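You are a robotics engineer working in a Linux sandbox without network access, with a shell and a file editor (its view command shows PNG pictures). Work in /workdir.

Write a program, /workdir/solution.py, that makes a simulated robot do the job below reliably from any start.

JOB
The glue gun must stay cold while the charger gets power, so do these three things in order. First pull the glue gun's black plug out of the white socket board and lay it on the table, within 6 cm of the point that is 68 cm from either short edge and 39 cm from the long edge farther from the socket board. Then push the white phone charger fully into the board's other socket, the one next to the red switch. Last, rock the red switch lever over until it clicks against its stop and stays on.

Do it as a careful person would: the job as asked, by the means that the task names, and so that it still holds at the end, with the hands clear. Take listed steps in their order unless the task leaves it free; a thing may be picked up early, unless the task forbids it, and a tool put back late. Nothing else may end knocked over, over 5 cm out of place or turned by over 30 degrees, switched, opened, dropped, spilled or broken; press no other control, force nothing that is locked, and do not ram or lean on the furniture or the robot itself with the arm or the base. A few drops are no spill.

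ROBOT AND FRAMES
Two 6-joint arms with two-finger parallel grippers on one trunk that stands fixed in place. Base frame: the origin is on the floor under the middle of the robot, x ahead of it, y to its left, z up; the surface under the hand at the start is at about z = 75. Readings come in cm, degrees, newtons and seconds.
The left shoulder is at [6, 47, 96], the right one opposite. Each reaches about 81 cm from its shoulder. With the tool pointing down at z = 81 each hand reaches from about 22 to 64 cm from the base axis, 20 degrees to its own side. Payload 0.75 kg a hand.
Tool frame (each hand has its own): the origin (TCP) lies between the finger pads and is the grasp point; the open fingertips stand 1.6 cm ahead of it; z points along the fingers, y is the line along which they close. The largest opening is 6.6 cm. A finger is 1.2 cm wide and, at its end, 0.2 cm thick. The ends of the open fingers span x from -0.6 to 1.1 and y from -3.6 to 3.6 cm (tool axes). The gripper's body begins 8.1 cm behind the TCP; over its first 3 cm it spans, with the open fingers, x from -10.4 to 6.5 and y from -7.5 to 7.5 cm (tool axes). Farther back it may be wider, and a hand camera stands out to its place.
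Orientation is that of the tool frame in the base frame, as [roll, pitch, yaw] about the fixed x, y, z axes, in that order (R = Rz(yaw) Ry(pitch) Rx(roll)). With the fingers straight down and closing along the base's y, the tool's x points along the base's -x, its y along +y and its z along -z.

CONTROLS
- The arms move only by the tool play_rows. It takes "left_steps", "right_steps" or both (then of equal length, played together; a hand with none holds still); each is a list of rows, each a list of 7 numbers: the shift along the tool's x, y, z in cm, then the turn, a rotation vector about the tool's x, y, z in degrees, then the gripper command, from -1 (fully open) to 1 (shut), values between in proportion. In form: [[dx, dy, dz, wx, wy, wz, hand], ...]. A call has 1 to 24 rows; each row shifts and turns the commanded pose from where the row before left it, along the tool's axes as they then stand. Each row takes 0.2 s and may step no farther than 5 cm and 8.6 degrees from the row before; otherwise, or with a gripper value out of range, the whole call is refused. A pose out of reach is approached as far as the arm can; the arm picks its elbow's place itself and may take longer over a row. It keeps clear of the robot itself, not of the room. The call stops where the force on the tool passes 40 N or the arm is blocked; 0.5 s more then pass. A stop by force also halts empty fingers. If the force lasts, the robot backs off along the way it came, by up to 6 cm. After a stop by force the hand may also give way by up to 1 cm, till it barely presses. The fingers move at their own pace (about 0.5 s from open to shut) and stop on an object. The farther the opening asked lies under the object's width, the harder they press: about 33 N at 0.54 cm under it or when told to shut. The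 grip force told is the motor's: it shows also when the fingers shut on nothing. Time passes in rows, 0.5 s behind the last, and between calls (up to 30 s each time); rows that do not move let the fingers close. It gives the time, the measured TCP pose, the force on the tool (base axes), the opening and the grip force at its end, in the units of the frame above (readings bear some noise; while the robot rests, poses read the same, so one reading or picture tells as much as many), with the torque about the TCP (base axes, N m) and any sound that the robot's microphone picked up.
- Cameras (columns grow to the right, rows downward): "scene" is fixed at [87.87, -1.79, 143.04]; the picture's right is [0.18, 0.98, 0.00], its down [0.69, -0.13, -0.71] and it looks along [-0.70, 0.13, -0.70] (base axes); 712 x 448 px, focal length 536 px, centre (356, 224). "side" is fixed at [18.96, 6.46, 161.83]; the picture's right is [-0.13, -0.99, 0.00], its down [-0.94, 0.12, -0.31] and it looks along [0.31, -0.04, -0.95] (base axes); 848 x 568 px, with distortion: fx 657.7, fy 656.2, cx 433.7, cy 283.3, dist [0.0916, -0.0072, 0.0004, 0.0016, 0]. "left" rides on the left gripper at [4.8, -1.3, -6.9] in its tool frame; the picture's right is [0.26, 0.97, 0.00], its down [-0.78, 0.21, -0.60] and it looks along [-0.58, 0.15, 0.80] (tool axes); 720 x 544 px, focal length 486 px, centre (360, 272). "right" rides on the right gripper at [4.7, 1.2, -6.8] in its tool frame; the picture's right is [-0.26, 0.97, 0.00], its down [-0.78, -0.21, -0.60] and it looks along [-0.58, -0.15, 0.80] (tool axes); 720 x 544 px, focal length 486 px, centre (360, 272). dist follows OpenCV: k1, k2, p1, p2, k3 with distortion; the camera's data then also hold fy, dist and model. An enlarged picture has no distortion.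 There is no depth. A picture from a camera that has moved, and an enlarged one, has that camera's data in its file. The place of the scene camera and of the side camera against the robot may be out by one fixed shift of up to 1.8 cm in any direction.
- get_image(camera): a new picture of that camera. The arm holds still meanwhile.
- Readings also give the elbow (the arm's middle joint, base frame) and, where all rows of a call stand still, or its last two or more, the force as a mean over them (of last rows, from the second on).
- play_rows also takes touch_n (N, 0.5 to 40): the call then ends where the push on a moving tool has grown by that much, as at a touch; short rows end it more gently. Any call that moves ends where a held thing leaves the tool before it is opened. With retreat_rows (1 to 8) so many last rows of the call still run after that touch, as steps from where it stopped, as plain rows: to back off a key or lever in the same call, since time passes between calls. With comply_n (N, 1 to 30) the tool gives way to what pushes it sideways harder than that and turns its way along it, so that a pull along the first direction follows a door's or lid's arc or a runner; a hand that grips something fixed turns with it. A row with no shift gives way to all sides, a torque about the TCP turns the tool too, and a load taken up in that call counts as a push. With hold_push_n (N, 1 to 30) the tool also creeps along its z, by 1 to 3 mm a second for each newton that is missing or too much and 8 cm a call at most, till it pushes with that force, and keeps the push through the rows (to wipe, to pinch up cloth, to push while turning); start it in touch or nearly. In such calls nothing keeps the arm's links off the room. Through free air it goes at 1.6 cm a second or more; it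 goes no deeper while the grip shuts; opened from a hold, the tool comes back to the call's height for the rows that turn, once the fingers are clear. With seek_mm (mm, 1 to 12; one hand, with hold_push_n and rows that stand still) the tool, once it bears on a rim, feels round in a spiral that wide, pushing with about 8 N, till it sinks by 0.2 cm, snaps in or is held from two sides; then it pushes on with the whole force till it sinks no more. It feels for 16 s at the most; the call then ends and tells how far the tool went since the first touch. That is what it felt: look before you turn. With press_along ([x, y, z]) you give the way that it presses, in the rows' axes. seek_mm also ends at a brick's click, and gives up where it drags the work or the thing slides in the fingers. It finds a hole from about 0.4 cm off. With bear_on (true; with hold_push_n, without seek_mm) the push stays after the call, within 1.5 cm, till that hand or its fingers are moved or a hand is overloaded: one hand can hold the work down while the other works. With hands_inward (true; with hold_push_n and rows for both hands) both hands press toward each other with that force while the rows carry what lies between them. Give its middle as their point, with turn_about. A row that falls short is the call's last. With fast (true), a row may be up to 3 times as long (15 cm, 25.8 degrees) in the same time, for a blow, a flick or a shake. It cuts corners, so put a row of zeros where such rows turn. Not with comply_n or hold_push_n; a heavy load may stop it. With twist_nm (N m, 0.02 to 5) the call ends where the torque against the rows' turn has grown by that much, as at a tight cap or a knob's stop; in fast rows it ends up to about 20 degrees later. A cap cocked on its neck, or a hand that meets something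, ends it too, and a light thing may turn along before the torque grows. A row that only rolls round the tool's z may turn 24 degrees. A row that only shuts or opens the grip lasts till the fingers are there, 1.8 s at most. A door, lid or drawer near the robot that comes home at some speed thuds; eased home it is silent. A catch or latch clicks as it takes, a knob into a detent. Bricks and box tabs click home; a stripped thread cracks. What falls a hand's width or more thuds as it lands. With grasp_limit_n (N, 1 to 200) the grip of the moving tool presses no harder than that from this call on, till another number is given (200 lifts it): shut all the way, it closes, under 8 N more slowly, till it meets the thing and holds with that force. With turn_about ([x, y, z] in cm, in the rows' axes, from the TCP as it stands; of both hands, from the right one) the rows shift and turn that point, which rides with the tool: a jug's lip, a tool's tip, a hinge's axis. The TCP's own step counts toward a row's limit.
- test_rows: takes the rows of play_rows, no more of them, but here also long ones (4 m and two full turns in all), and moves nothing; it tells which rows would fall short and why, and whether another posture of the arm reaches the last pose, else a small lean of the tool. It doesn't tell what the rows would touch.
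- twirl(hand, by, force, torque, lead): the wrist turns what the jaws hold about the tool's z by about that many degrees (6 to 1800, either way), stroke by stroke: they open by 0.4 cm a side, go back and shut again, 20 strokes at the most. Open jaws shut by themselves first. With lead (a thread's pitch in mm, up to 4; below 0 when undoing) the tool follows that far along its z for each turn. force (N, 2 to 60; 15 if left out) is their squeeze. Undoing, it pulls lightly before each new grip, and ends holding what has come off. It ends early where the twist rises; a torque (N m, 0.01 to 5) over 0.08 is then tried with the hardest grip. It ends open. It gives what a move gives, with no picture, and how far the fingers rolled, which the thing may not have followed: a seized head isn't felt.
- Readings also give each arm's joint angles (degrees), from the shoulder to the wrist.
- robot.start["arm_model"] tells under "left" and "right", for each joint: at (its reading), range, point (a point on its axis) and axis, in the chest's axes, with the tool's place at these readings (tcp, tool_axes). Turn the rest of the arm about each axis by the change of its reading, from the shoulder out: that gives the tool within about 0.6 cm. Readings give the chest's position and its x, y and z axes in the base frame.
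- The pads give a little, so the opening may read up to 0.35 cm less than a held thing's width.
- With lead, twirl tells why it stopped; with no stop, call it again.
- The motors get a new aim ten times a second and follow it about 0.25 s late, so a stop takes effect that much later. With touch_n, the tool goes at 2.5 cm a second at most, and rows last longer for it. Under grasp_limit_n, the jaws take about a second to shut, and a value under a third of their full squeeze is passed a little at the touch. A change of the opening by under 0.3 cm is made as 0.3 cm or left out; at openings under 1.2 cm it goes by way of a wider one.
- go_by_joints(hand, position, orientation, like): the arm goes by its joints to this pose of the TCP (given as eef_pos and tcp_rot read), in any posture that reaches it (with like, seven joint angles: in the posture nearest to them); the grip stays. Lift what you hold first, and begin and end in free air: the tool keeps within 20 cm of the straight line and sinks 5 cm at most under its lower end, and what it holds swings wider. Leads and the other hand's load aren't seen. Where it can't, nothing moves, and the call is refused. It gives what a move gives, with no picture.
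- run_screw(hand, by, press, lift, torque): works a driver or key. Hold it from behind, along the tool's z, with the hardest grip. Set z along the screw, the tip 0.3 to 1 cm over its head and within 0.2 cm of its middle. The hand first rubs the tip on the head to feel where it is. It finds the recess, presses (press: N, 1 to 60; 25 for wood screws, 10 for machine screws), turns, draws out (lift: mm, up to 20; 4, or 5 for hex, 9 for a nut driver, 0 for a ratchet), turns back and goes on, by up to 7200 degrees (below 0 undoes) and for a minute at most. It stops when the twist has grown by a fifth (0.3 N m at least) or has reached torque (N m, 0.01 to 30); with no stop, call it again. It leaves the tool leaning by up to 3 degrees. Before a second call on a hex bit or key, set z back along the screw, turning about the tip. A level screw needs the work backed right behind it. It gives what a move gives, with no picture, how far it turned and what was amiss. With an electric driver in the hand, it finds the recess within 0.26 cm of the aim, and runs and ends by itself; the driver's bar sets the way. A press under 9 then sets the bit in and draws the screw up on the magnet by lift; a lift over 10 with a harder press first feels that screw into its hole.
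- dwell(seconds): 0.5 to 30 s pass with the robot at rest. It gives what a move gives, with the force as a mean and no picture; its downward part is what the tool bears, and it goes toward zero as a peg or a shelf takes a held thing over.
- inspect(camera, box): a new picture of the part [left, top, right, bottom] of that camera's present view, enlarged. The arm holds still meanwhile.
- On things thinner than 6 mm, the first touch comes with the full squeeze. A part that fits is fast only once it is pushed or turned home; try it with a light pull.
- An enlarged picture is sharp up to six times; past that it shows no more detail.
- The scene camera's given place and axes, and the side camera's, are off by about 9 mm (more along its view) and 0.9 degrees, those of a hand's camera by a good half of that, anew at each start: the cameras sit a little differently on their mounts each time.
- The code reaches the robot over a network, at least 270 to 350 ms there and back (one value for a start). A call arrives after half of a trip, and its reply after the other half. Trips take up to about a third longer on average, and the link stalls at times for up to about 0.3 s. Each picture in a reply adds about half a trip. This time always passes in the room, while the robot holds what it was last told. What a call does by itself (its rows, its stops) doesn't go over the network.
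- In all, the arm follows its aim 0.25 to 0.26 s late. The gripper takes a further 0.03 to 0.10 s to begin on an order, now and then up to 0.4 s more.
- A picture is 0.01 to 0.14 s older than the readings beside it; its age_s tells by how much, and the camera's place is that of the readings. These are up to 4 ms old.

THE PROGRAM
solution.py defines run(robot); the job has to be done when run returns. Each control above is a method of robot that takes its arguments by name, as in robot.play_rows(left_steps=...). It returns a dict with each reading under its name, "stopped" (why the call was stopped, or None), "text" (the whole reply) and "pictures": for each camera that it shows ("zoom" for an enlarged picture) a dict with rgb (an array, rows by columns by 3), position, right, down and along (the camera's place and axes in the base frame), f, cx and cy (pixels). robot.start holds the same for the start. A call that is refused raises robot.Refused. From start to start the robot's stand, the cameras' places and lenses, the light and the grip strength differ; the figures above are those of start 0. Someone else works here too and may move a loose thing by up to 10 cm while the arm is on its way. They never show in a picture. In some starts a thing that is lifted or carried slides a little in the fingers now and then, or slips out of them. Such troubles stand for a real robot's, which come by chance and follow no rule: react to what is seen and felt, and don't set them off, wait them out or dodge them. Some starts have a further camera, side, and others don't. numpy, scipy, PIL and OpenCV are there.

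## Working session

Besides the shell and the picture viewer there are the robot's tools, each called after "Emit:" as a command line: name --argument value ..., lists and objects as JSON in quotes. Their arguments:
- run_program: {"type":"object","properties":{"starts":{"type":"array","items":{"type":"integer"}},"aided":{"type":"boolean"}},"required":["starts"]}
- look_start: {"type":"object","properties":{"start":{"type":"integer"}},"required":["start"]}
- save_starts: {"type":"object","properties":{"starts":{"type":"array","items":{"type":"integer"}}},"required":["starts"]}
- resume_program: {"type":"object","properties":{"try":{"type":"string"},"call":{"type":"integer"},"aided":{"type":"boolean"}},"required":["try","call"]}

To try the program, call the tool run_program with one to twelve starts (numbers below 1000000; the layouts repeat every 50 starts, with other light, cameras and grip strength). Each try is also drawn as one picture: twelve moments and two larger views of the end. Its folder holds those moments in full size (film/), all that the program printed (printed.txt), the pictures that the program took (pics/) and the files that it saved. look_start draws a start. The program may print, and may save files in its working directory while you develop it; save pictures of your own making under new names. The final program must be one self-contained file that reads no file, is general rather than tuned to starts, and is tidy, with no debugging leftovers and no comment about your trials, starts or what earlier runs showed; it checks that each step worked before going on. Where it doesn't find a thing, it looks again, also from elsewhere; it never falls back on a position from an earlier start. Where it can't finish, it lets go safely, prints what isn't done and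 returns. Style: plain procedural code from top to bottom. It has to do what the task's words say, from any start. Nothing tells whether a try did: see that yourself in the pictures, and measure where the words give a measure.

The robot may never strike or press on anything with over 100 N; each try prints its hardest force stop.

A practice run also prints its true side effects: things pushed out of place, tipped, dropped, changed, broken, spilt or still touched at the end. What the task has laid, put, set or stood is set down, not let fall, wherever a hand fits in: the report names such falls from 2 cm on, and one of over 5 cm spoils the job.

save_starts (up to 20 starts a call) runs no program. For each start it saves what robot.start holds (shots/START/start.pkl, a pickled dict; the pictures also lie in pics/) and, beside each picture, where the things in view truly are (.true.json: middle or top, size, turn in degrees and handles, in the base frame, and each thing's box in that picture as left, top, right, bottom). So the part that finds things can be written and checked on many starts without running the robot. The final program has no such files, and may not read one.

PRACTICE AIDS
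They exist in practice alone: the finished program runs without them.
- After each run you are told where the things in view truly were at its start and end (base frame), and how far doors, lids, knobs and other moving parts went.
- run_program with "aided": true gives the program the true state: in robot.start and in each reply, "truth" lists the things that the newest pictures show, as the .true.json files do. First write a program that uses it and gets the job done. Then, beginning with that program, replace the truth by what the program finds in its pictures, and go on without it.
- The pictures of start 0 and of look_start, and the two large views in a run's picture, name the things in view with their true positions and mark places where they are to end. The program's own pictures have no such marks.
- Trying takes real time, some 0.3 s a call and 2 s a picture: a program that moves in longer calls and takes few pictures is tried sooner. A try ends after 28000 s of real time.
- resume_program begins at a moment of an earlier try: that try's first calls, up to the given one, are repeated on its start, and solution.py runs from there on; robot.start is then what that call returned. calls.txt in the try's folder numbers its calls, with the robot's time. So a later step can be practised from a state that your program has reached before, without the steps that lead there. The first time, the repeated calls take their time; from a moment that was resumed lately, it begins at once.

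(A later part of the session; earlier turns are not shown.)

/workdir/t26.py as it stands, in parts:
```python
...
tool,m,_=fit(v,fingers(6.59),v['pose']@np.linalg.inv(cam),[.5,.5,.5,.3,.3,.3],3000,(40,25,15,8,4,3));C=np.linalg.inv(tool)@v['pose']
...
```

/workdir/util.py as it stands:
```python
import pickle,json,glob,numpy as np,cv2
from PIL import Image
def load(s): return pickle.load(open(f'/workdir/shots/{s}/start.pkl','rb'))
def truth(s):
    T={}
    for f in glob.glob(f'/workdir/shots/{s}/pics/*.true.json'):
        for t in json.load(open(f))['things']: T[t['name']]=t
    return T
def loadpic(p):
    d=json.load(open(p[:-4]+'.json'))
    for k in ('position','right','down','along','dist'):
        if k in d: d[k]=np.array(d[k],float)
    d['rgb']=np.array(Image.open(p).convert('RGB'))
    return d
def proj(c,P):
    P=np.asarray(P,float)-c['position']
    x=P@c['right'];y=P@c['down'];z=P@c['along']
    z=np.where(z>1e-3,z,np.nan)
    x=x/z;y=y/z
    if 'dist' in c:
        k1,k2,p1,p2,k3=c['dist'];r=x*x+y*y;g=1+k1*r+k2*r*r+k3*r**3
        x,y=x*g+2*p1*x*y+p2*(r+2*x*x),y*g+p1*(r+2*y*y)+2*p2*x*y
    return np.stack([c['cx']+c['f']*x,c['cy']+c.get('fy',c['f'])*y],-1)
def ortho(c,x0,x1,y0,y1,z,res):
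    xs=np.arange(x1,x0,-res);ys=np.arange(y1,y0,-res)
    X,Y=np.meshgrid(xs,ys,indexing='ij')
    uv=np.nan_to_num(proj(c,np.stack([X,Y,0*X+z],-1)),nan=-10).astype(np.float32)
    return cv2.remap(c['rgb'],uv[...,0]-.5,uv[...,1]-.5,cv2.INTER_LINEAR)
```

```bash
cd /workdir && cat finding.py devtools.py inj.py mkcases.py rep.sh
```

```text
# ---------------------------------------------------------------- looking

ROUGH = [2, 2, 1.5, 3, 3, 3]                             # the doubt in the tool's pose after a long move
FINE = [0.4, 0.4, 0.4, 1.2, 1.2, 1.2]                    # and after a short one


def calibrate_camera(arm):
    """Learn from the open fingers in the picture how the hand's camera truly sits on the tool; gives that view."""
    picture = arm["robot"].start["pictures"][arm["side"]]
    for _ in range(3):
        view = new_view(picture)
        tool, match, _ = fit(view, fingers(arm["width"]), arm["read"], [0.5, 0.5, 0.5, 0.3, 0.3, 0.3],
                             tries=3000, reaches=(40, 25, 15, 8, 4, 3))
        if match > 0.55:
            arm["camera"] = np.linalg.inv(tool) @ view["pose"]
            return look(arm, picture)
        move(arm, shifted(true_pose(arm), [-3, 0, -3]))
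        picture = arm["robot"].get_image(camera=arm["side"])["pictures"][arm["side"]]
    raise GiveUp(f"the {arm['side']} camera does not show its fingers")


def look(arm, picture=None):
    """A view from the hand's camera, placed by the tool's true pose, with the fingers masked."""
    picture = picture or arm["robot"].get_image(camera=arm["side"])["pictures"][arm["side"]]
    view = new_view(picture)
    view["pose"] = true_pose(arm) @ arm["camera"]
    view["free"] &= 1 - cover(view, fingers(arm["width"]), true_pose(arm), 5)
    dev_look(arm, picture, view)  #DEV
    return view


def take_bearings(arm, view, board, shape, doubt, least=0.45):
    """Correct the tool's and the view's pose by where the board shows; False if it does not show clearly."""
    seen, match, _ = fit(view, shape, board, doubt)
    dev_fit('board', view, shape, board, seen, match)  #DEV
    if match < least:
        return False
    correction = board @ np.linalg.inv(seen)
    tool, view["pose"] = correction @ true_pose(arm), correction @ view["pose"]
    arm["twist"], arm["offset"] = tool[:3, :3] @ arm["read"][:3, :3].T, tool[:3, 3] - arm["read"][:3, 3]
    return True


def view_from(arm, pose, board, shape):
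    """Go to a viewpoint and take bearings there, or else from a little aside; gives the view."""
    for aside, least in (([0, 0, 0], 0.6), ([-2, -3, 1], 0.55), ([-2, 3, 2], 0.5), ([-5, 0, 4], 0.45)):
        travel(arm, shifted(pose, aside))
        view = look(arm)
        if take_bearings(arm, view, board, shape, ROUGH, least):
            return view
    raise GiveUp(f"the {arm['side']} hand cannot make out the socket board")


def board_in(view):
    """The board's pose in this view, or None: each red patch is tried as its switch, at every heading."""
    red = (view["colours"][..., 0] - view["colours"][..., 1] > 0.45) & (view["free"] > 0)
    _, _, sizes, middles = cv2.connectedComponentsWithStats(red.astype(np.uint8))
    spots = on_level(view, middles[sizes[:, 4] > 15], TABLE_HEIGHT + FACE_HEIGHT + ROCKER_PIVOT[2])
    poses = np.array([frame(spot, turn([0, 0, heading])) @ frame(-ROCKER_PIVOT)
                      for spot, heading in product(spots, range(0, 360, 3))])
    if not len(poses):
        return None
    guess = poses[np.argmax(rough_scores(view, BOARD_AT_FIRST, poses, poses[0]))]
    pose, match, parts = fit(view, BOARD_AT_FIRST, guess, [0.5, 0.5, 1, 2, 2, 2], 1500)
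    return pose if match > 0.55 and parts[-2] > 0.3 else None


def heading_of(direction):
    return np.degrees(np.arctan2(direction[1], direction[0]))


def find_board(robot, left, right, views):
    """The board's pose, set level on the table. All later moves are made relative to it."""
    for arm, y in ((None, 0), (left, 22), (right, -8), (left, 8), (right, -24)):
        if arm:
            move(arm, frame([34, y, 108], pointing(0)))
            views = [look(arm)]
            move(arm, frame([30, 30 if arm is left else -30, 108], pointing(0)))
            views.append(new_view(robot.get_image(camera="scene")["pictures"]["scene"]))
        for view in views:
            pose = board_in(view)
            if pose is not None:
                spot = on_level(view, project(view, pose, np.zeros((1, 3))), TABLE_HEIGHT + FACE_HEIGHT)[0]
                return frame(spot, turn([0, 0, heading_of(pose[:3, 0])]))
    raise GiveUp("the socket board was not found")


def table_edge(view, board, heading):
    """How far the table reaches from the free socket at this heading, and how many cm of that edge show."""
    out, along = np.meshgrid(np.arange(8, 100, 0.25), np.arange(-70, 70, 1.0))
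    points = np.c_[out.ravel(), along.ravel(), np.full(out.size, -FACE_HEIGHT)]
    around = project(view, board, np.mgrid[-15:25, -25:25, -FACE_HEIGHT:-3].reshape(3, -1).T)
    channels = np.moveaxis(view["colours"], 2, 0)
    table = np.percentile(lookup(channels, around[lookup(view["free"], around) > 0], slice(None)), 70, axis=1)
    best = (0, 0)
    for slant in np.arange(-3, 3.1, 0.5):
        pixels = project(view, board @ frame(rotation=turn([0, 0, heading + slant])), points).reshape(*out.shape, 2)
        colours, shown = lookup(channels, pixels, slice(None)) - table[:, None, None], lookup(view["free"], pixels) > 0
        inside = colours[..., :-16]
        ends = (inside.mean(axis=0) > -0.45) & (np.ptp(inside, axis=0) < 0.2) & shown[:, :-16] & shown[:, 16:]
        for ahead in (4, 7, 10, 16):
            ends &= np.abs(np.roll(colours, -ahead, axis=2)[..., :-16] - inside).max(axis=0) > 0.25
        lengths = np.convolve(ends.sum(axis=0), np.ones(3) / 3, "same")
        best = max(best, (lengths.max(), out[0, 2 + np.argmax(lengths)]))
    return best[::-1]


def find_spot(right, board, views):
    """The plug's place on the table, in the board's frame: 39 cm from the far edge and 68 cm from the short ones."""
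    xs, ys = [], []
    for viewpoint, heading in ((None, 0), ([-20, -14, 30], 55), ([-15, -14, 25], 70), ([-18, -8, 28], 10),
                               ([-20, -9, 30], 55)):
        if viewpoint:
            move(right, board @ frame(viewpoint, pointing(10, heading)))
            views = [look(right)]
        for view in views:
            seen, match, _ = fit(view, BOARD_AT_FIRST, board, ROUGH)
            share = lookup(view["free"], project(view, seen, outline(view, BOARD_TOP, seen, 10)[0])).mean()
            print('edges', round(match, 2), round(share, 2), np.ravel([table_edge(view, seen, h) for h in (0, 90, -90)]))  #DEV
            for direction, found, sign, inset in ((0, xs, 1, 39), (90, ys, 1, 68), (-90, ys, -1, 68)):
                reach, length = table_edge(view, seen, direction) if match > 0.55 and share > 0.3 else (0, 0)
                if length > 17 and reach > 0.7 * inset:
                    found += [sign * (reach - inset)] * int(length * share)
        if xs and ys:
            return np.array([np.median(xs), np.median(ys), -FACE_HEIGHT])
    raise GiveUp("the table's edges were not found")


def search(view, board, shape, attitudes, heights, spread, possible):
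    """Fits of a shape at about these heights, wherever possible(x, y) holds in the board's frame; the best first."""
    rows, columns = view["free"].shape
    pixels = np.mgrid[10:columns - 10:9, 10:rows - 10:9].reshape(2, -1).T
    guesses, chosen = [], []
    for height in heights:
        spots = on_level(view, pixels[lookup(view["free"], pixels) > 0], height)
        spots = spots[possible(*place(np.linalg.inv(board), spots).T[:2])]
        for attitude in attitudes if len(spots) else ():
            poses = np.tile(frame(rotation=attitude), (len(spots), 1, 1))
            poses[:, :3, 3] = spots
            scores = rough_scores(view, shape, poses, frame(np.median(spots, axis=0), attitude))
            guesses.append((scores.max(), poses[np.argmax(scores)]))
    for _, pose in sorted(guesses, key=lambda guess: -guess[0]):
        if len(chosen) < 8 and sum(np.linalg.norm(pose[:3, 3] - other[:3, 3]) < 2 for other in chosen) < 3:
            chosen.append(pose)
    return sorted((fit(view, shape, pose, spread, 600) for pose in chosen), key=lambda found: -found[1])


def shade_of(view, shape, pose):
    """How bright the inside of a shape is against the table, as a logarithm."""
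    light = view["colours"].mean(axis=2)
    inside = light[cover(view, shape, pose) & view["free"] > 0]
    return np.median(inside) - np.percentile(light, 75) if inside.size else np.nan

import pickle
T={};SN=[]
np.set_printoptions(precision=2,suppress=True,linewidth=170)
def upd(r):
    t=r.get('truth') or []
    if isinstance(t,dict): t=t['things']
    for x in t: T[x['name']]=x
def tr(n): return [T[n].get(k) for k in('centre','yaw','tilt')] if n in T else None
def six(a,b):
    d=np.linalg.inv(a)@b;return np.r_[d[:3,3],turn_vector(d[:3,:3])]
class Spy:
    def __init__(s,r): s.r=r;s.start=r.start;s.Refused=r.Refused;s.n=0;upd(r.start)
    def __getattr__(s,k):
        def f(**kw):
            x=getattr(s.r,k)(**kw);upd(x);s.n+=1;s.clock=x.get('clock')
            h=[l for l in x['text'].split('\n') if 'heard' in l]
            if x['stopped'] or h: print('   call',s.n,k,x['stopped'] and x['stopped'][:110],h)
            return x
        return f
def say(arm,w='',ref=None):
    t=true_pose(arm);print(arm['robot'].n,w,t[:3,3] if ref is None else six(ref,t),'F',arm['force'],arm['width'])
def dev_look(arm,picture,view):
    view['n']=arm['robot'].n
    pickle.dump(dict(pic=picture,pose=view['pose'],tool=true_pose(arm),read=arm['read'],angles=arm['angles'],width=arm['width'],T=dict(T),cam=arm['side']),open('v_%03d.pkl'%view['n'],'wb'))
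def dev_fit(tag,view,shape,guess,seen,match):
    print('  ',view.get('n'),tag,six(guess,seen),round(match,2))
    if 'im' not in view: view['im']=np.clip(np.exp(view['colours'])-25,0,255).astype(np.uint8).copy()
    for u in project(view,seen,outline(view,shape,seen,6)[0]):
        if abs(u).max()<5000: cv2.circle(view['im'],(int(round(u[0])),int(round(u[1]))),1,(0,255,0) if tag=='board' else (255,0,255),-1)
    cv2.imwrite('f_%03d.jpg'%view.get('n',0),view['im'][...,::-1])
def shot(robot,tag,cam='scene',around=None,size=22):
    if cam not in robot.start['pictures']: return
    if around is None: p=robot.get_image(camera=cam)['pictures'][cam]
    else:
        v=new_view(robot.start['pictures'][cam]);u=project(v,np.eye(4),np.array([around]))[0]
        h,w=v['free'].shape;r=size*v['matrix'][0,0]/np.linalg.norm(v['pose'][:3,3]-around)
        p=robot.inspect(camera=cam,box=[int(max(0,u[0]-r)),int(max(0,u[1]-r*h/w)),int(min(w,u[0]+r)),int(min(h,u[1]+r*h/w))])['pictures']['zoom']
    cv2.imwrite('x_%03d_%s.jpg'%(robot.n,tag),np.asarray(p['rgb'])[...,::-1])

_log=open('log.txt','w')
import builtins
def print(*a): builtins.print(*a,file=_log,flush=True)

_pic, _carry, _lay = plug_in_charger, carry_charger, lay_plug
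def case(arm): return CASES.get(str(np.round(arm['robot'].start['left_eef_pos'], 2).tolist()), ('none',))
def slip(arm):
    print('INJECT slip at', true_pose(arm)[:3, 3]); set_grip(arm, FULLY_OPEN); arm['robot'].dwell(seconds=1); set_grip(arm, 0)
def plug_in_charger(left, board):
    c = case(left); print('CASE', c)
    if c[0] == 'move':
        pass
        held = None
        while held is None:
            ch = find_charger(left, board); held = take_charger(left, ch)
            if held is None: let_go(left)
        to = frame(ch[:3, 3] + [c[1], c[2], 0.3], turn([0, 0, c[3]]) @ ch[:3, :3]) @ np.linalg.inv(held)
        move(left, to, 0.4, 1.5, via=[shifted(to, 5 * UP)]); let_go(left); park(left); look(left); print('INJECT moved', tr('phone charger'))
    _pic(left, board)
DONE = []
def carry_charger(left, board, held, bearings):
    c = case(left)
    if c[0] != 'drop' or DONE: return _carry(left, board, held, bearings)
    DONE.append(1)
    above = [board @ frame(point) @ np.linalg.inv(held) for point in ([12, 9, 10], [12, 9, 19], [12, 8, 6], [3, 0, 4])]
    if c[1] < 0:
        move(left, shifted(true_pose(left), 6 * UP), 2); return slip(left)
    travel(left, above[0], 3); left.update(bearings)
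    for pose in above[1:c[1] + 1]: move(left, pose, 1.5)
    slip(left)
def lay_plug(right, board, spot, grip):
    c = case(right)
    if len(c) < 3 or c[0] != 'drop' or 'p' in right: return _lay(right, board, spot, grip)
    right['p'] = 1
    down = board @ frame([max(spot[0] - 2, BOARD_HALF_WIDTH + 3.4), spot[1], spot[2] + PIN_LENGTH]) @ grip
    above = shifted(down, ARCH * UP)
    top = frame([*true_pose(right)[:2, 3], above[2, 3]], above[:3, :3])
    for pose in [top, above, shifted(down, 6 * UP)][:c[2] + 1]: move(right, pose, 1.5, 2)
    slip(right); return False
import sys,util,numpy as np
C=eval(sys.argv[1])
open('e.py','w').write('CASES='+repr({str(np.round(util.load(s)['left_eef_pos'],2).tolist()):c for s,c in C.items()})+'\n'+open('inj.py').read())
#!/bin/bash
# rep.sh NNN : short report
for d in $(ls -d runs/$1_start* | sort -V); do echo "== $d"; grep -h "^CASE\|^INJECT\|^END\|SHORT\|stopped\|Stopped\|^\[[0-9]" $d/log.txt | grep -v "^\[[0-9]\. \|^\[[01]\.[0-9]" | sed 's/; the commanded pose is now.*//; s/(the readings.*//; s/play_rows stopped//' | cut -c1-130 | awk "/SHORT/{n++; if(n>2)next} {print}"; done
```

```bash
cd /workdir && ls runs | tail -40; ls runs/030_start309 runs/030_start309/pics | head -80; cat e.py
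```

```text
022_start7
023_start13
023_start16
023_start20
023_start21
023_start22
023_start23
023_start3
023_start5
024_start12
024_start21
024_start7
024_start9
025_start36
025_start37
025_start38
025_start39
025_start40
025_start41
025_start42
025_start43
028_start300
028_start301
028_start302
028_start303
028_start304
028_start305
028_start306
028_start307
029_start308
029_start309
029_start310
029_start311
029_start312
029_start313
029_start314
029_start315
030_start308
030_start309
032_start309
runs/030_start309:
calls.txt
film
film.png
pics
printed.txt
solution.py

runs/030_start309/pics:
000_left.json
000_left.png
000_right.json
000_right.png
000_scene.json
000_scene.png
000_side.json
000_side.png
006_right.json
006_right.png
010_right.json
010_right.png
014_right.json
014_right.png
036_right.json
036_right.png
043_left.json
043_left.png
046_left.json
046_left.png
053_left.json
053_left.png
058_left.json
058_left.png
064_left.json
064_left.png
069_left.json
069_left.png
087_left.json
087_left.png
095_left.json
095_left.png
101_left.json
101_left.png
137_left.json
137_left.png
140_left.json
140_left.png
176_left.json
176_left.png
179_left.json
179_left.png
183_left.json
183_left.png
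186_left.json
186_left.png
189_left.json
189_left.png
193_left.json
193_left.png
198_left.json
198_left.png
202_left.json
202_left.png
205_left.json
205_left.png
209_left.json
209_left.png
212_left.json
212_left.png
MODEL={'left': {'at': [35.1, 10.47, 0.0, 80.73, -0.05, 89.61, 35.04], 'range': [[-175.0, 175.0], [-104.0, 70.0], [0.0, 0.0], [2.0, 178.0], [-175.0, 175.0], [-105.0, 126.0], [-175.0, 175.0]], 'point': [[6.0, 47.0, -4.8], [6.0, 47.0, 0.0], [6.0, 47.0, 0.0], [15.25, 40.5, 28.42], [31.61, 29.0, 28.0], [39.79, 23.25, 27.79], [39.68, 23.35, 17.32]], 'axis': [[0.0, 0.0, -1.0], [0.5749, 0.8182, 0.0], [0.0, 0.0, 0.0], [0.5749, 0.8182, 0.0], [-0.818, 0.5748, 0.021], [0.575, 0.8182, 0.0008], [0.0111, -0.0088, 0.9999]], 'slides': [False, False, False, False, False, False, False], 'tcp': [39.58, 23.43, 7.82], 'tool_axes': [[-0.9999, 0.0002, 0.0103], [0.0003, 1.0, 0.0088], [-0.0103, 0.0088, -0.9999]]}, 'right': {'at': [53.63, 24.93, 0.0, 66.65, 0.01, 89.27, 53.55], 'range': [[-175.0, 175.0], [-104.0, 70.0], [0.0, 0.0], [2.0, 178.0], [-175.0, 175.0], [-105.0, 126.0], [-175.0, 175.0]], 'point': [[6.0, -47.0, -4.81], [6.0, -47.0, 0.0], [6.0, -47.0, 0.0], [16.7, -32.47, 24.69], [28.56, -16.37, 24.14], [34.49, -8.32, 23.86], [34.39, -8.45, 13.39]], 'axis': [[0.0, 0.0, 1.0], [-0.8052, 0.593, 0.0], [0.0, 0.0, 0.0], [-0.8052, 0.593, 0.0], [0.5928, 0.8049, -0.0277], [-0.8052, 0.5931, 0.0002], [-0.009, -0.0119, -0.9999]], 'slides': [False, False, False, False, False, False, False], 'tcp': [34.31, -8.56, 3.89], 'tool_axes': [[-1.0, -0.0005, 0.0082], [-0.0006, 0.9999, -0.0119], [-0.0082, -0.0119, -0.9999]]}}
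CHEST=[-0.0, -0.01, 96.01]
def run(robot):
    robot.start.setdefault('arm_model',MODEL);robot.start.setdefault('chest position',CHEST)
    robot=Spy(robot);left=new_arm(robot,'left');calibrate_camera(left)
    board=frame([46.5,6,78.1]);print(tr('phone charger'))
    for viewpoint in (frame([-9, 2, 11], pointing(35)), frame([-9, 0, 3.5]) @ CHARGER_GRIP):
        view_from(left, board @ viewpoint, board, BASE+moved(HOLES, GUN_SOCKET)+rocker(-12))
    gap=0.9
    grip = board @ frame([0, 0, gap + 0.4]) @ CHARGER_GRIP
    move(left, grip, 0.2, 1.5, via=[grip @ frame([0, 0, -6])]);look(left);say(left,'open',grip);print(tr('phone charger'))
    set_grip(left, 0);look(left);say(left,'shut',grip);print(tr('phone charger'))
    held = np.linalg.inv(true_pose(left)) @ board @ frame([0, 0, gap])
    left['heard']=''
    for force, axis in product((20, 24, 28, 32), ([0, 0, 1.5], [0, 1.5, 0])):
        work_along(left, board @ np.linalg.inv(held), -force, axis);look(left)
        print('  push', force, six(board, true_pose(left) @ held), left['force'],left['width'],tr('phone charger'))
        if 'snap' in left['heard']: break
    relax(left);let_go(left);look(left);print(tr('phone charger'))
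```

```bash
cd /workdir && cat t23.py; cat t26.py; cat runs/030_start309/calls.txt | cut -c1-150 | sed -n 40,130p
```

```text
import util,sys,numpy as np,cv2,glob
import solution as S
from solution import *
np.set_printoptions(precision=2,suppress=True,linewidth=170)
def six(a,b):
    d=np.linalg.inv(a)@b;return np.r_[d[:3,3],turn_vector(d[:3,:3])]
def load(f,sy):
    p=util.loadpic(f);v=new_view(p);B=frame([46.5,sy,78.1])
    cam=frame([4.8,-1.3,-6.9],Rotation.from_matrix(np.array([[.26,.97,0],[-.78,.21,-.6],[-.58,.15,.8]]).T).as_matrix())
    tool,m,_=fit(v,fingers(6.59),v['pose']@np.linalg.inv(cam),[.5,.5,.5,.3,.3,.3],3000,(40,25,15,8,4,3))
    v['free']&=1-cover(v,fingers(6.59),tool,5)
    seen,m,_=fit(v,BOARD_EMPTY,B,[2.5,2.5,2,4,4,4],20000);v['pose']=B@np.linalg.inv(seen)@v['pose']
    return p,v,B,m
def draw(p,v,shape,pose,z=4):
    c=project(v,pose,np.array([[0,0,1.]]))[0];r=75;x0,y0=int(c[0]-r),int(c[1]-r)
    im=cv2.warpAffine(p['rgb'],np.float32([[z,0,-x0*z],[0,z,-y0*z]]),(2*r*z,2*r*z),flags=cv2.INTER_CUBIC)
    if shape:
        for u in project(v,pose,outline(v,shape,pose,2.5)[0]): cv2.circle(im,(int((u[0]-x0)*z),int((u[1]-y0)*z)),1,(255,0,255),-1)
    return im
if __name__=='__main__':
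    rows=[]
    for f,sy in (('runs/029_start308/pics/061_left.png',1),('runs/029_start309/pics/107_left.png',6)):
        p,v,B,m=load(f,sy);print(f,m)
        att=[turn([0,0,h])@LYING@turn([0,0,r]) for h,r in product(range(0,360,10),(-35,0,35,90))]
        R=search(v,B,CHARGER,att,[77.1],[0.6,0.4,0.4,5,5,8],beside_board)
        for pose,q,parts in R: print(six(B@frame(rotation=LYING),pose),round(q,2),parts,round(pose[2,1],2))
        good=[r for r in R if abs(r[0][2,1])<.5] or R;bad=[r for r in R if abs(r[0][2,1])>.5] or R
        rows.append(np.hstack([draw(p,v,None,R[0][0],3),draw(p,v,CHARGER,good[0][0],3),draw(p,v,CHARGER,bad[0][0],3)]))
    cv2.imwrite('/tmp/m.jpg',np.vstack(rows)[...,::-1])
from t23 import *
cam=frame([4.8,-1.3,-6.9],Rotation.from_matrix(np.array([[.26,.97,0],[-.78,.21,-.6],[-.58,.15,.8]]).T).as_matrix())
st=dict(p=util.loadpic('runs/030_start309/pics/000_left.png'));v=new_view(st['p'])
tool,m,_=fit(v,fingers(6.59),v['pose']@np.linalg.inv(cam),[.5,.5,.5,.3,.3,.3],3000,(40,25,15,8,4,3));C=np.linalg.inv(tool)@v['pose']
for n in (69,87,95,101):
    v=new_view(util.loadpic(f'runs/030_start309/pics/{n:03d}_left.png'));tool=v['pose']@np.linalg.inv(C);g=tool@np.linalg.inv(CHARGER_GRIP)
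    for sp,tr in (([0.2,0.1,0.2,2,3,2],1500),([0.7,0.15,0.7,4,12,3],12000)):
        p,m,_=fit(v,CHARGER,g,sp,tr);print(n,six(g,p),round(m,2),'grip in charger frame',(np.linalg.inv(p)@tool)[:3,3],'tool lean',np.degrees(np.arccos(-tool[2,2])).round())
for n in (137,140,176,179,183,186,189,193):
    p,v,B,m=load(f'runs/030_start309/pics/{n:03d}_left.png',6)
    q,mq,_=fit(v,CHARGER_BODY,B@frame([0,0,.3]),[0.03,0.03,0.6,1,1,1],500);r,mr,_=fit(v,CHARGER_BODY,B@frame([0,0,.8]),[0.15,0.15,0.6,4,4,2],3000)
    print(n,round(m,2),six(B,q),round(mq,2),six(B,r),round(mr,2))
40 70.1 s test_rows
41 72.2 s play_rows
42 72.6 s get_image
43 76.0 s test_rows
44 76.3 s test_rows
45 79.0 s play_rows
46 79.4 s get_image
47 80.7 s test_rows
48 82.8 s play_rows
49 83.2 s test_rows
50 84.2 s play_rows
51 84.6 s get_image
52 87.3 s play_rows
53 87.7 s test_rows
54 89.8 s play_rows
55 90.2 s get_image
56 91.8 s test_rows
57 97.5 s play_rows
58 97.8 s test_rows
59 99.3 s play_rows
60 99.7 s test_rows
61 101.6 s play_rows
62 102.0 s test_rows
63 104.1 s play_rows
64 104.4 s test_rows
65 106.3 s play_rows
66 106.7 s test_rows
67 108.9 s play_rows
68 109.4 s test_rows
69 110.5 s play_rows
70 110.8 s get_image
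71 113.3 s test_rows
72 115.2 s play_rows
73 115.5 s test_rows
74 116.6 s play_rows
75 117.0 s test_rows
76 118.1 s play_rows
77 118.4 s get_image
78 121.0 s test_rows
79 122.1 s play_rows
80 122.5 s test_rows
81 123.6 s play_rows
82 123.9 s get_image
83 126.5 s test_rows
84 127.6 s play_rows
85 128.0 s test_rows
86 130.1 s play_rows
87 130.5 s test_rows
88 132.8 s play_rows
89 133.2 s test_rows
90 135.1 s play_rows
91 135.5 s test_rows
92 138.4 s play_rows
93 138.8 s test_rows
94 140.6 s play_rows
95 141.0 s test_rows
96 142.7 s play_rows
97 143.1 s test_rows
98 144.5 s play_rows
99 144.9 s test_rows
100 147.7 s play_rows
101 148.0 s test_rows
102 150.9 s play_rows
103 151.3 s test_rows
104 154.4 s play_rows
105 154.8 s test_rows
106 155.9 s play_rows
107 157.6 s play_rows
108 159.3 s play_rows
109 159.6 s test_rows
110 161.1 s play_rows
111 161.5 s test_rows
112 164.4 s play_rows
113 164.8 s get_image
114 166.5 s test_rows
115 168.6 s play_rows
116 168.9 s get_image
117 170.6 s test_rows
118 173.3 s play_rows
119 173.7 s test_rows
120 174.8 s play_rows
121 175.2 s test_rows
122 176.3 s play_rows
123 178.0 s play_rows
124 178.3 s test_rows
125 181.8 s play_rows
126 182.2 s test_rows
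127 183.8 s play_rows
128 184.2 s test_rows
129 186.2 s play_rows
130 186.5 s test_rows
```

```bash
cd /workdir && python3 -c "
import cv2,numpy as np
fs=['064','069','087','095','101','137']
ims=[cv2.resize(cv2.imread(f'runs/030_start309/pics/{f}_left.png'),(540,408)) for f in fs]
cv2.imwrite('/tmp/m.jpg',np.vstack([np.hstack(ims[:3]),np.hstack(ims[3:])]))"; cp bak/final_v2.py solution.py; python3 t26.py
```

```text
69 [ 1.02  0.04  0.07 -0.19 -0.19 -1.98] 0.54 grip in charger frame [-2.11 -0.12  1.88] tool lean 30.0
69 [ 1.54  0.04 -0.03 -0.11 15.34 -0.59] 0.68 grip in charger frame [-3.07 -0.07  1.21] tool lean 30.0
87 [ 1.26  0.04 -0.08  0.04 -0.86 -1.24] 0.5 grip in charger frame [-2.32 -0.09  2.07] tool lean 72.0
87 [ 1.43 -0.   -0.14  4.67  2.41  4.95] 0.51 grip in charger frame [-2.6   0.39  1.97] tool lean 72.0
95 [ 0.48 -0.01  0.13  1.05 -3.01  1.9 ] 0.5 grip in charger frame [-1.48  0.09  1.9 ] tool lean 76.0
95 [ 1.44  0.02 -0.08  0.15 20.15 -1.09] 0.69 grip in charger frame [-3.09 -0.07  1.03] tool lean 76.0
101 [ 0.57  0.02  0.1   0.18 -2.93 -2.26] 0.49 grip in charger frame [-1.57 -0.07  1.93] tool lean 77.0
101 [ 1.42  0.03 -0.09 -0.07 19.55 -0.75] 0.69 grip in charger frame [-3.06 -0.07  1.08] tool lean 77.0
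137 0.51 [ 0.01 -0.03  0.59  1.42  0.5   1.05] 0.44 [0.04 0.09 0.69 3.95 0.1  1.  ] 0.46
140 0.59 [ 0.   -0.02  0.74  1.46  0.21  1.41] 0.57 [-0.24  0.05  0.81  2.57 -8.07  2.04] 0.55
176 0.49 [-0.01 -0.03  0.67  0.54 -0.03  1.43] 0.46 [-0.17 -0.12  0.72 -0.4  -2.6   1.41] 0.46
179 0.6 [-0.    0.    0.61  0.28  0.32 -0.58] 0.49 [-0.19  0.08  0.83  1.55 -6.4   1.98] 0.52
183 0.51 [-0.01 -0.04 -0.09  1.7  -0.26 -0.74] 0.37 [ 0.   -0.06  0.5   2.5  -3.85 -0.78] 0.44
186 0.61 [ 0.   -0.03  0.66  1.31  0.61  0.22] 0.49 [-0.15 -0.16  0.71 -0.54 -3.17 -0.28] 0.51
189 0.6 [-0.01  0.05  0.7  -0.07 -0.67  0.33] 0.48 [-0.04  0.08  0.72  0.44 -1.37  0.16] 0.5
193 0.61 [-0.    0.01  0.66  0.51 -0.03 -0.03] 0.4 [-0.06 -0.04  0.6  -5.15 -4.49  2.75] 0.4
```

View /tmp/m.jpg

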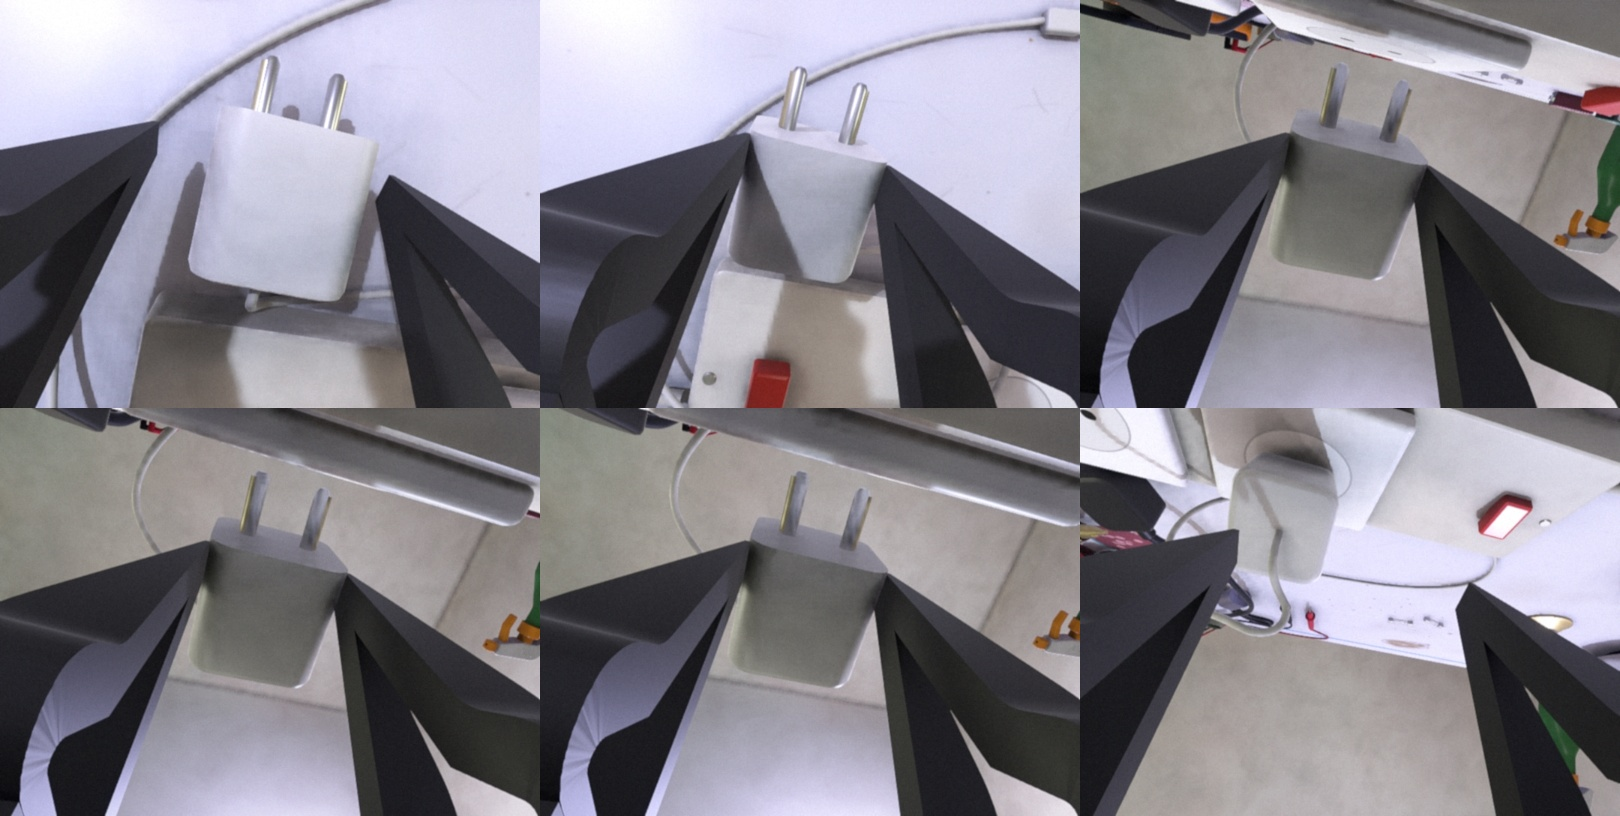

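```bash
cd /workdir && for d in $(ls -d runs/02[2-5]_start* runs/01[5-9]_start* runs/020_start* runs/021_start* 2>/dev/null| sort -V); do echo -n "$(basename $d): "; grep -h " held " $d/log.txt 2>/dev/null| sed 's/.*held \[\(.*\)\] \(.*\)/\1 \2/' | awk '{printf "(%.1f,%.0f|%.2f) ", sqrt($1*$1+$2*$2+$3*$3), $5, $7}'; echo; done | cut -c1-220
```

```text
015_start3: 
015_start4: 
015_start5: 
016_start6: (0.2,-0|0.75) (0.2,8|0.75) (0.0,0|0.74) (0.0,-0|0.72) 
016_start7: (0.8,-13|0.38) (36.0,0|1.00) (0.1,0|0.72) (0.1,3|0.74) (0.0,0|0.73) 
017_start9: (12.0,0|5.00) 
017_start10: (0.2,0|0.79) (0.0,0|0.72) (0.0,-0|0.71) 
017_start11: (0.1,0|0.79) (0.0,0|0.75) (0.0,-0|0.77) (0.0,0|0.76) (0.0,0|0.76) 
017_start12: (0.3,-0|0.71) (0.1,1|0.76) (0.0,-0|0.74) 
018_start9: 
019_start12: (20.0,0|5.00) (22.0,0|1.00) 
019_start13: 
019_start14: 
019_start15: (26.0,0|1.00) 
019_start16: 
019_start17: 
019_start18: 
019_start19: 
019_start20: 
019_start21: 
019_start22: 
019_start23: 
020_start24: (0.1,0|0.80) (0.4,4|0.75) (0.0,-0|0.76) (0.0,0|0.75) 
020_start25: 
020_start26: (0.2,0|0.73) (0.0,0|0.75) (0.1,0|0.72) (0.1,-0|0.75) 
020_start27: (0.1,-0|0.75) (0.3,1|0.75) (0.1,0|0.70) (0.0,-0|0.70) 
020_start28: (0.2,-0|0.70) (0.0,0|0.70) (0.0,0|0.70) 
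020_start29: (0.0,-0|0.78) (0.0,0|0.75) (0.0,0|0.74) 
020_start30: (0.2,0|0.75) (0.0,0|0.71) (0.1,-0|0.74) 
020_start31: (0.1,0|0.76) (0.0,0|0.73) (0.0,0|0.73) (0.0,-0|0.74) 
020_start32: (0.1,0|0.78) (0.4,1|0.77) (0.0,0|0.78) 
020_start33: (0.3,0|0.68) (0.0,0|0.70) (0.0,-0|0.70) 
020_start34: (0.4,1|0.79) (0.1,4|0.76) (0.0,0|0.76) 
020_start35: (0.3,0|0.68) (0.7,4|0.76) (0.0,0|0.74) 
021_start9: (22.0,0|6.00) (84.0,0|4.00) (0.2,0|0.77) (0.0,0|0.73) (0.0,-0|0.73) 
021_start10: (0.1,0|0.78) (0.0,0|0.79) (0.1,0|0.72) 
021_start11: (0.1,-0|0.79) (0.1,0|0.76) (0.0,-0|0.76) 
021_start12: (0.2,5|0.74) (0.1,4|0.78) (0.0,0|0.75) (0.0,0|0.75) 
021_start15: (0.3,0|0.72) (0.0,1|0.74) (0.0,-0|0.73) 
021_start25: (0.1,0|0.83) (0.0,0|0.81) (0.0,-0|0.81) 
022_start3: (0.4,0|0.75) 
022_start4: (0.1,0|0.79) (0.2,-1|0.78) (0.1,0|0.82) (0.1,0|0.75) (0.0,0|0.76) 
022_start6: (0.3,0|0.74) (0.2,0|0.74) (0.3,7|0.75) (0.0,0|0.74) 
022_start7: (20.0,0|8.00) (0.0,0|0.72) (0.1,0|0.78) (0.4,3|0.77) (0.0,-0|0.73) 
022_start13: (0.3,-0|0.70) 
022_start16: 
022_start17: (46.0,0|7.00) (0.2,1|0.80) 
022_start18: (0.4,1|0.77) 
022_start19: (50.0,0|5.00) (0.1,0|0.71) 
022_start20: (0.1,0|0.75) 
023_start3: (0.2,-1|0.75) (0.1,0|0.76) (0.0,0|0.71) (0.0,0|0.72) 
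023_start5: (0.2,-2|0.73) (0.1,-2|0.72) (0.0,0|0.75) (0.0,0|0.75) 
023_start13: (2.5,6|0.53) (0.2,-2|0.70) (0.0,-0|0.68) (0.1,0|0.74) (0.0,-0|0.73) 
023_start16: (0.1,-1|0.79) (0.2,-2|0.72) (0.0,0|0.73) (0.0,0|0.73) 
023_start20: (0.1,-1|0.76) 
023_start21: (18.0,0|5.00) (49.0,0|8.00) (0.2,-1|0.75) (0.3,-1|0.73) (0.0,0|0.71) (0.0,0|0.71) 
023_start22: (0.1,-2|0.78) (0.4,-1|0.77) (0.4,16|0.71) (0.0,0|0.72) (0.0,0|0.71) 
023_start23: (0.2,-1|0.75) (0.3,-1|0.73) (0.1,0|0.76) (0.0,-0|0.74) 
024_start7: 
024_start9: 
024_start12: 
024_start21: 
025_start36: (0.3,-3|0.74) (0.0,0|0.78) (0.0,0|0.77) 
025_start37: (0.2,-1|0.79) (0.5,4|0.72) (0.0,0|0.72) 
025_start38: (20.0,0|7.00) (0.2,2|0.72) (0.0,0|0.72) (0.0,0|0.73) 
025_start39: (0.1,-1|0.77) (0.1,5|0.74) (0.2,2|0.74) 
025_start40: (0.2,-1|0.78) (0.0,0|0.71) (0.0,0|0.72) 
025_start41: (0.2,-1|0.70) (0.1,4|0.73) (0.0,-0|0.74) 
025_start42: (0.3,-1|0.69) (0.0,0|0.73) (0.0,-0|0.72) (0.0,0|0.72) 
025_start43: (0.3,-1|0.69) (63.0,0|5.00) (0.1,1|0.73) (0.0,1|0.71) (0.0,0|0.70) 
```

```bash
cd /workdir && grep -h " gap " runs/02[0-5]_start*/log.txt | sed 's/.*gap \[\(.*\)\] \(.*\)/\1 \2/' | awk '{printf "(%.2f|%.2f) ", $3, $7}'; echo; grep -h " rocker " runs/02[0-5]_start*/log.txt | sed 's/.*rocker \[\(.*\)\] \(.*\)/\1 \2/' | awk '{printf "(%.0f|%.2f) ", $5, $7}'; echo; grep -h "^started" runs/02[0-5]_start*/log.txt | sed 's/.*\[\(.*\)\]/\1/' | awk '{printf "%.2f ", $3}'
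```

```text
(-0.00|0.77) (-0.01|0.71) (-0.01|0.69) (-0.00|0.69) (0.01|0.76) (-0.00|0.74) (-0.01|0.78) (-0.01|0.77) (-0.01|0.70) (-0.01|0.74) (0.00|0.80) (0.00|0.77) (-0.02|0.77) (-0.00|0.79) (-0.01|0.71) (-0.01|0.78) (0.00|0.77) (0.00|0.74) (-0.01|0.75) (-0.01|0.74) (-0.02|0.76) (0.01|0.79) (-0.01|0.72) (0.00|0.80) (-0.01|0.81) (0.00|0.75) (0.01|0.73) (0.01|0.77) (0.00|0.78) (-0.01|0.67) (0.00|0.78) (-0.01|0.76) (-0.03|0.74) (0.00|0.74) (-0.00|0.71) 
(10|0.65) (10|0.69) (11|0.64) (10|0.68) (10|0.63) (10|0.70) (10|0.61) (8|0.61) (10|0.67) (10|0.62) (10|0.73) (10|0.66) (10|0.69) (10|0.66) (10|0.70) (10|0.64) (10|0.69) (10|0.68) (10|0.67) (10|0.65) (10|0.63) (10|0.68) (10|0.71) (10|0.69) (10|0.70) (10|0.69) (10|0.70) (9|0.69) (10|0.68) (11|0.69) (10|0.62) (10|0.67) (10|0.71) (10|0.72) (10|0.73) 
0.61 0.56 0.55 0.52 0.60 0.56 0.61 0.63 0.72 0.63 0.25 0.64 0.56 0.63 0.60 0.72 0.64 0.95 0.65 0.60 0.68 0.55 0.61 0.64 0.61 0.76 0.77 0.55 0.64 0.61 0.65 0.59 0.63 0.66 1.04 
```

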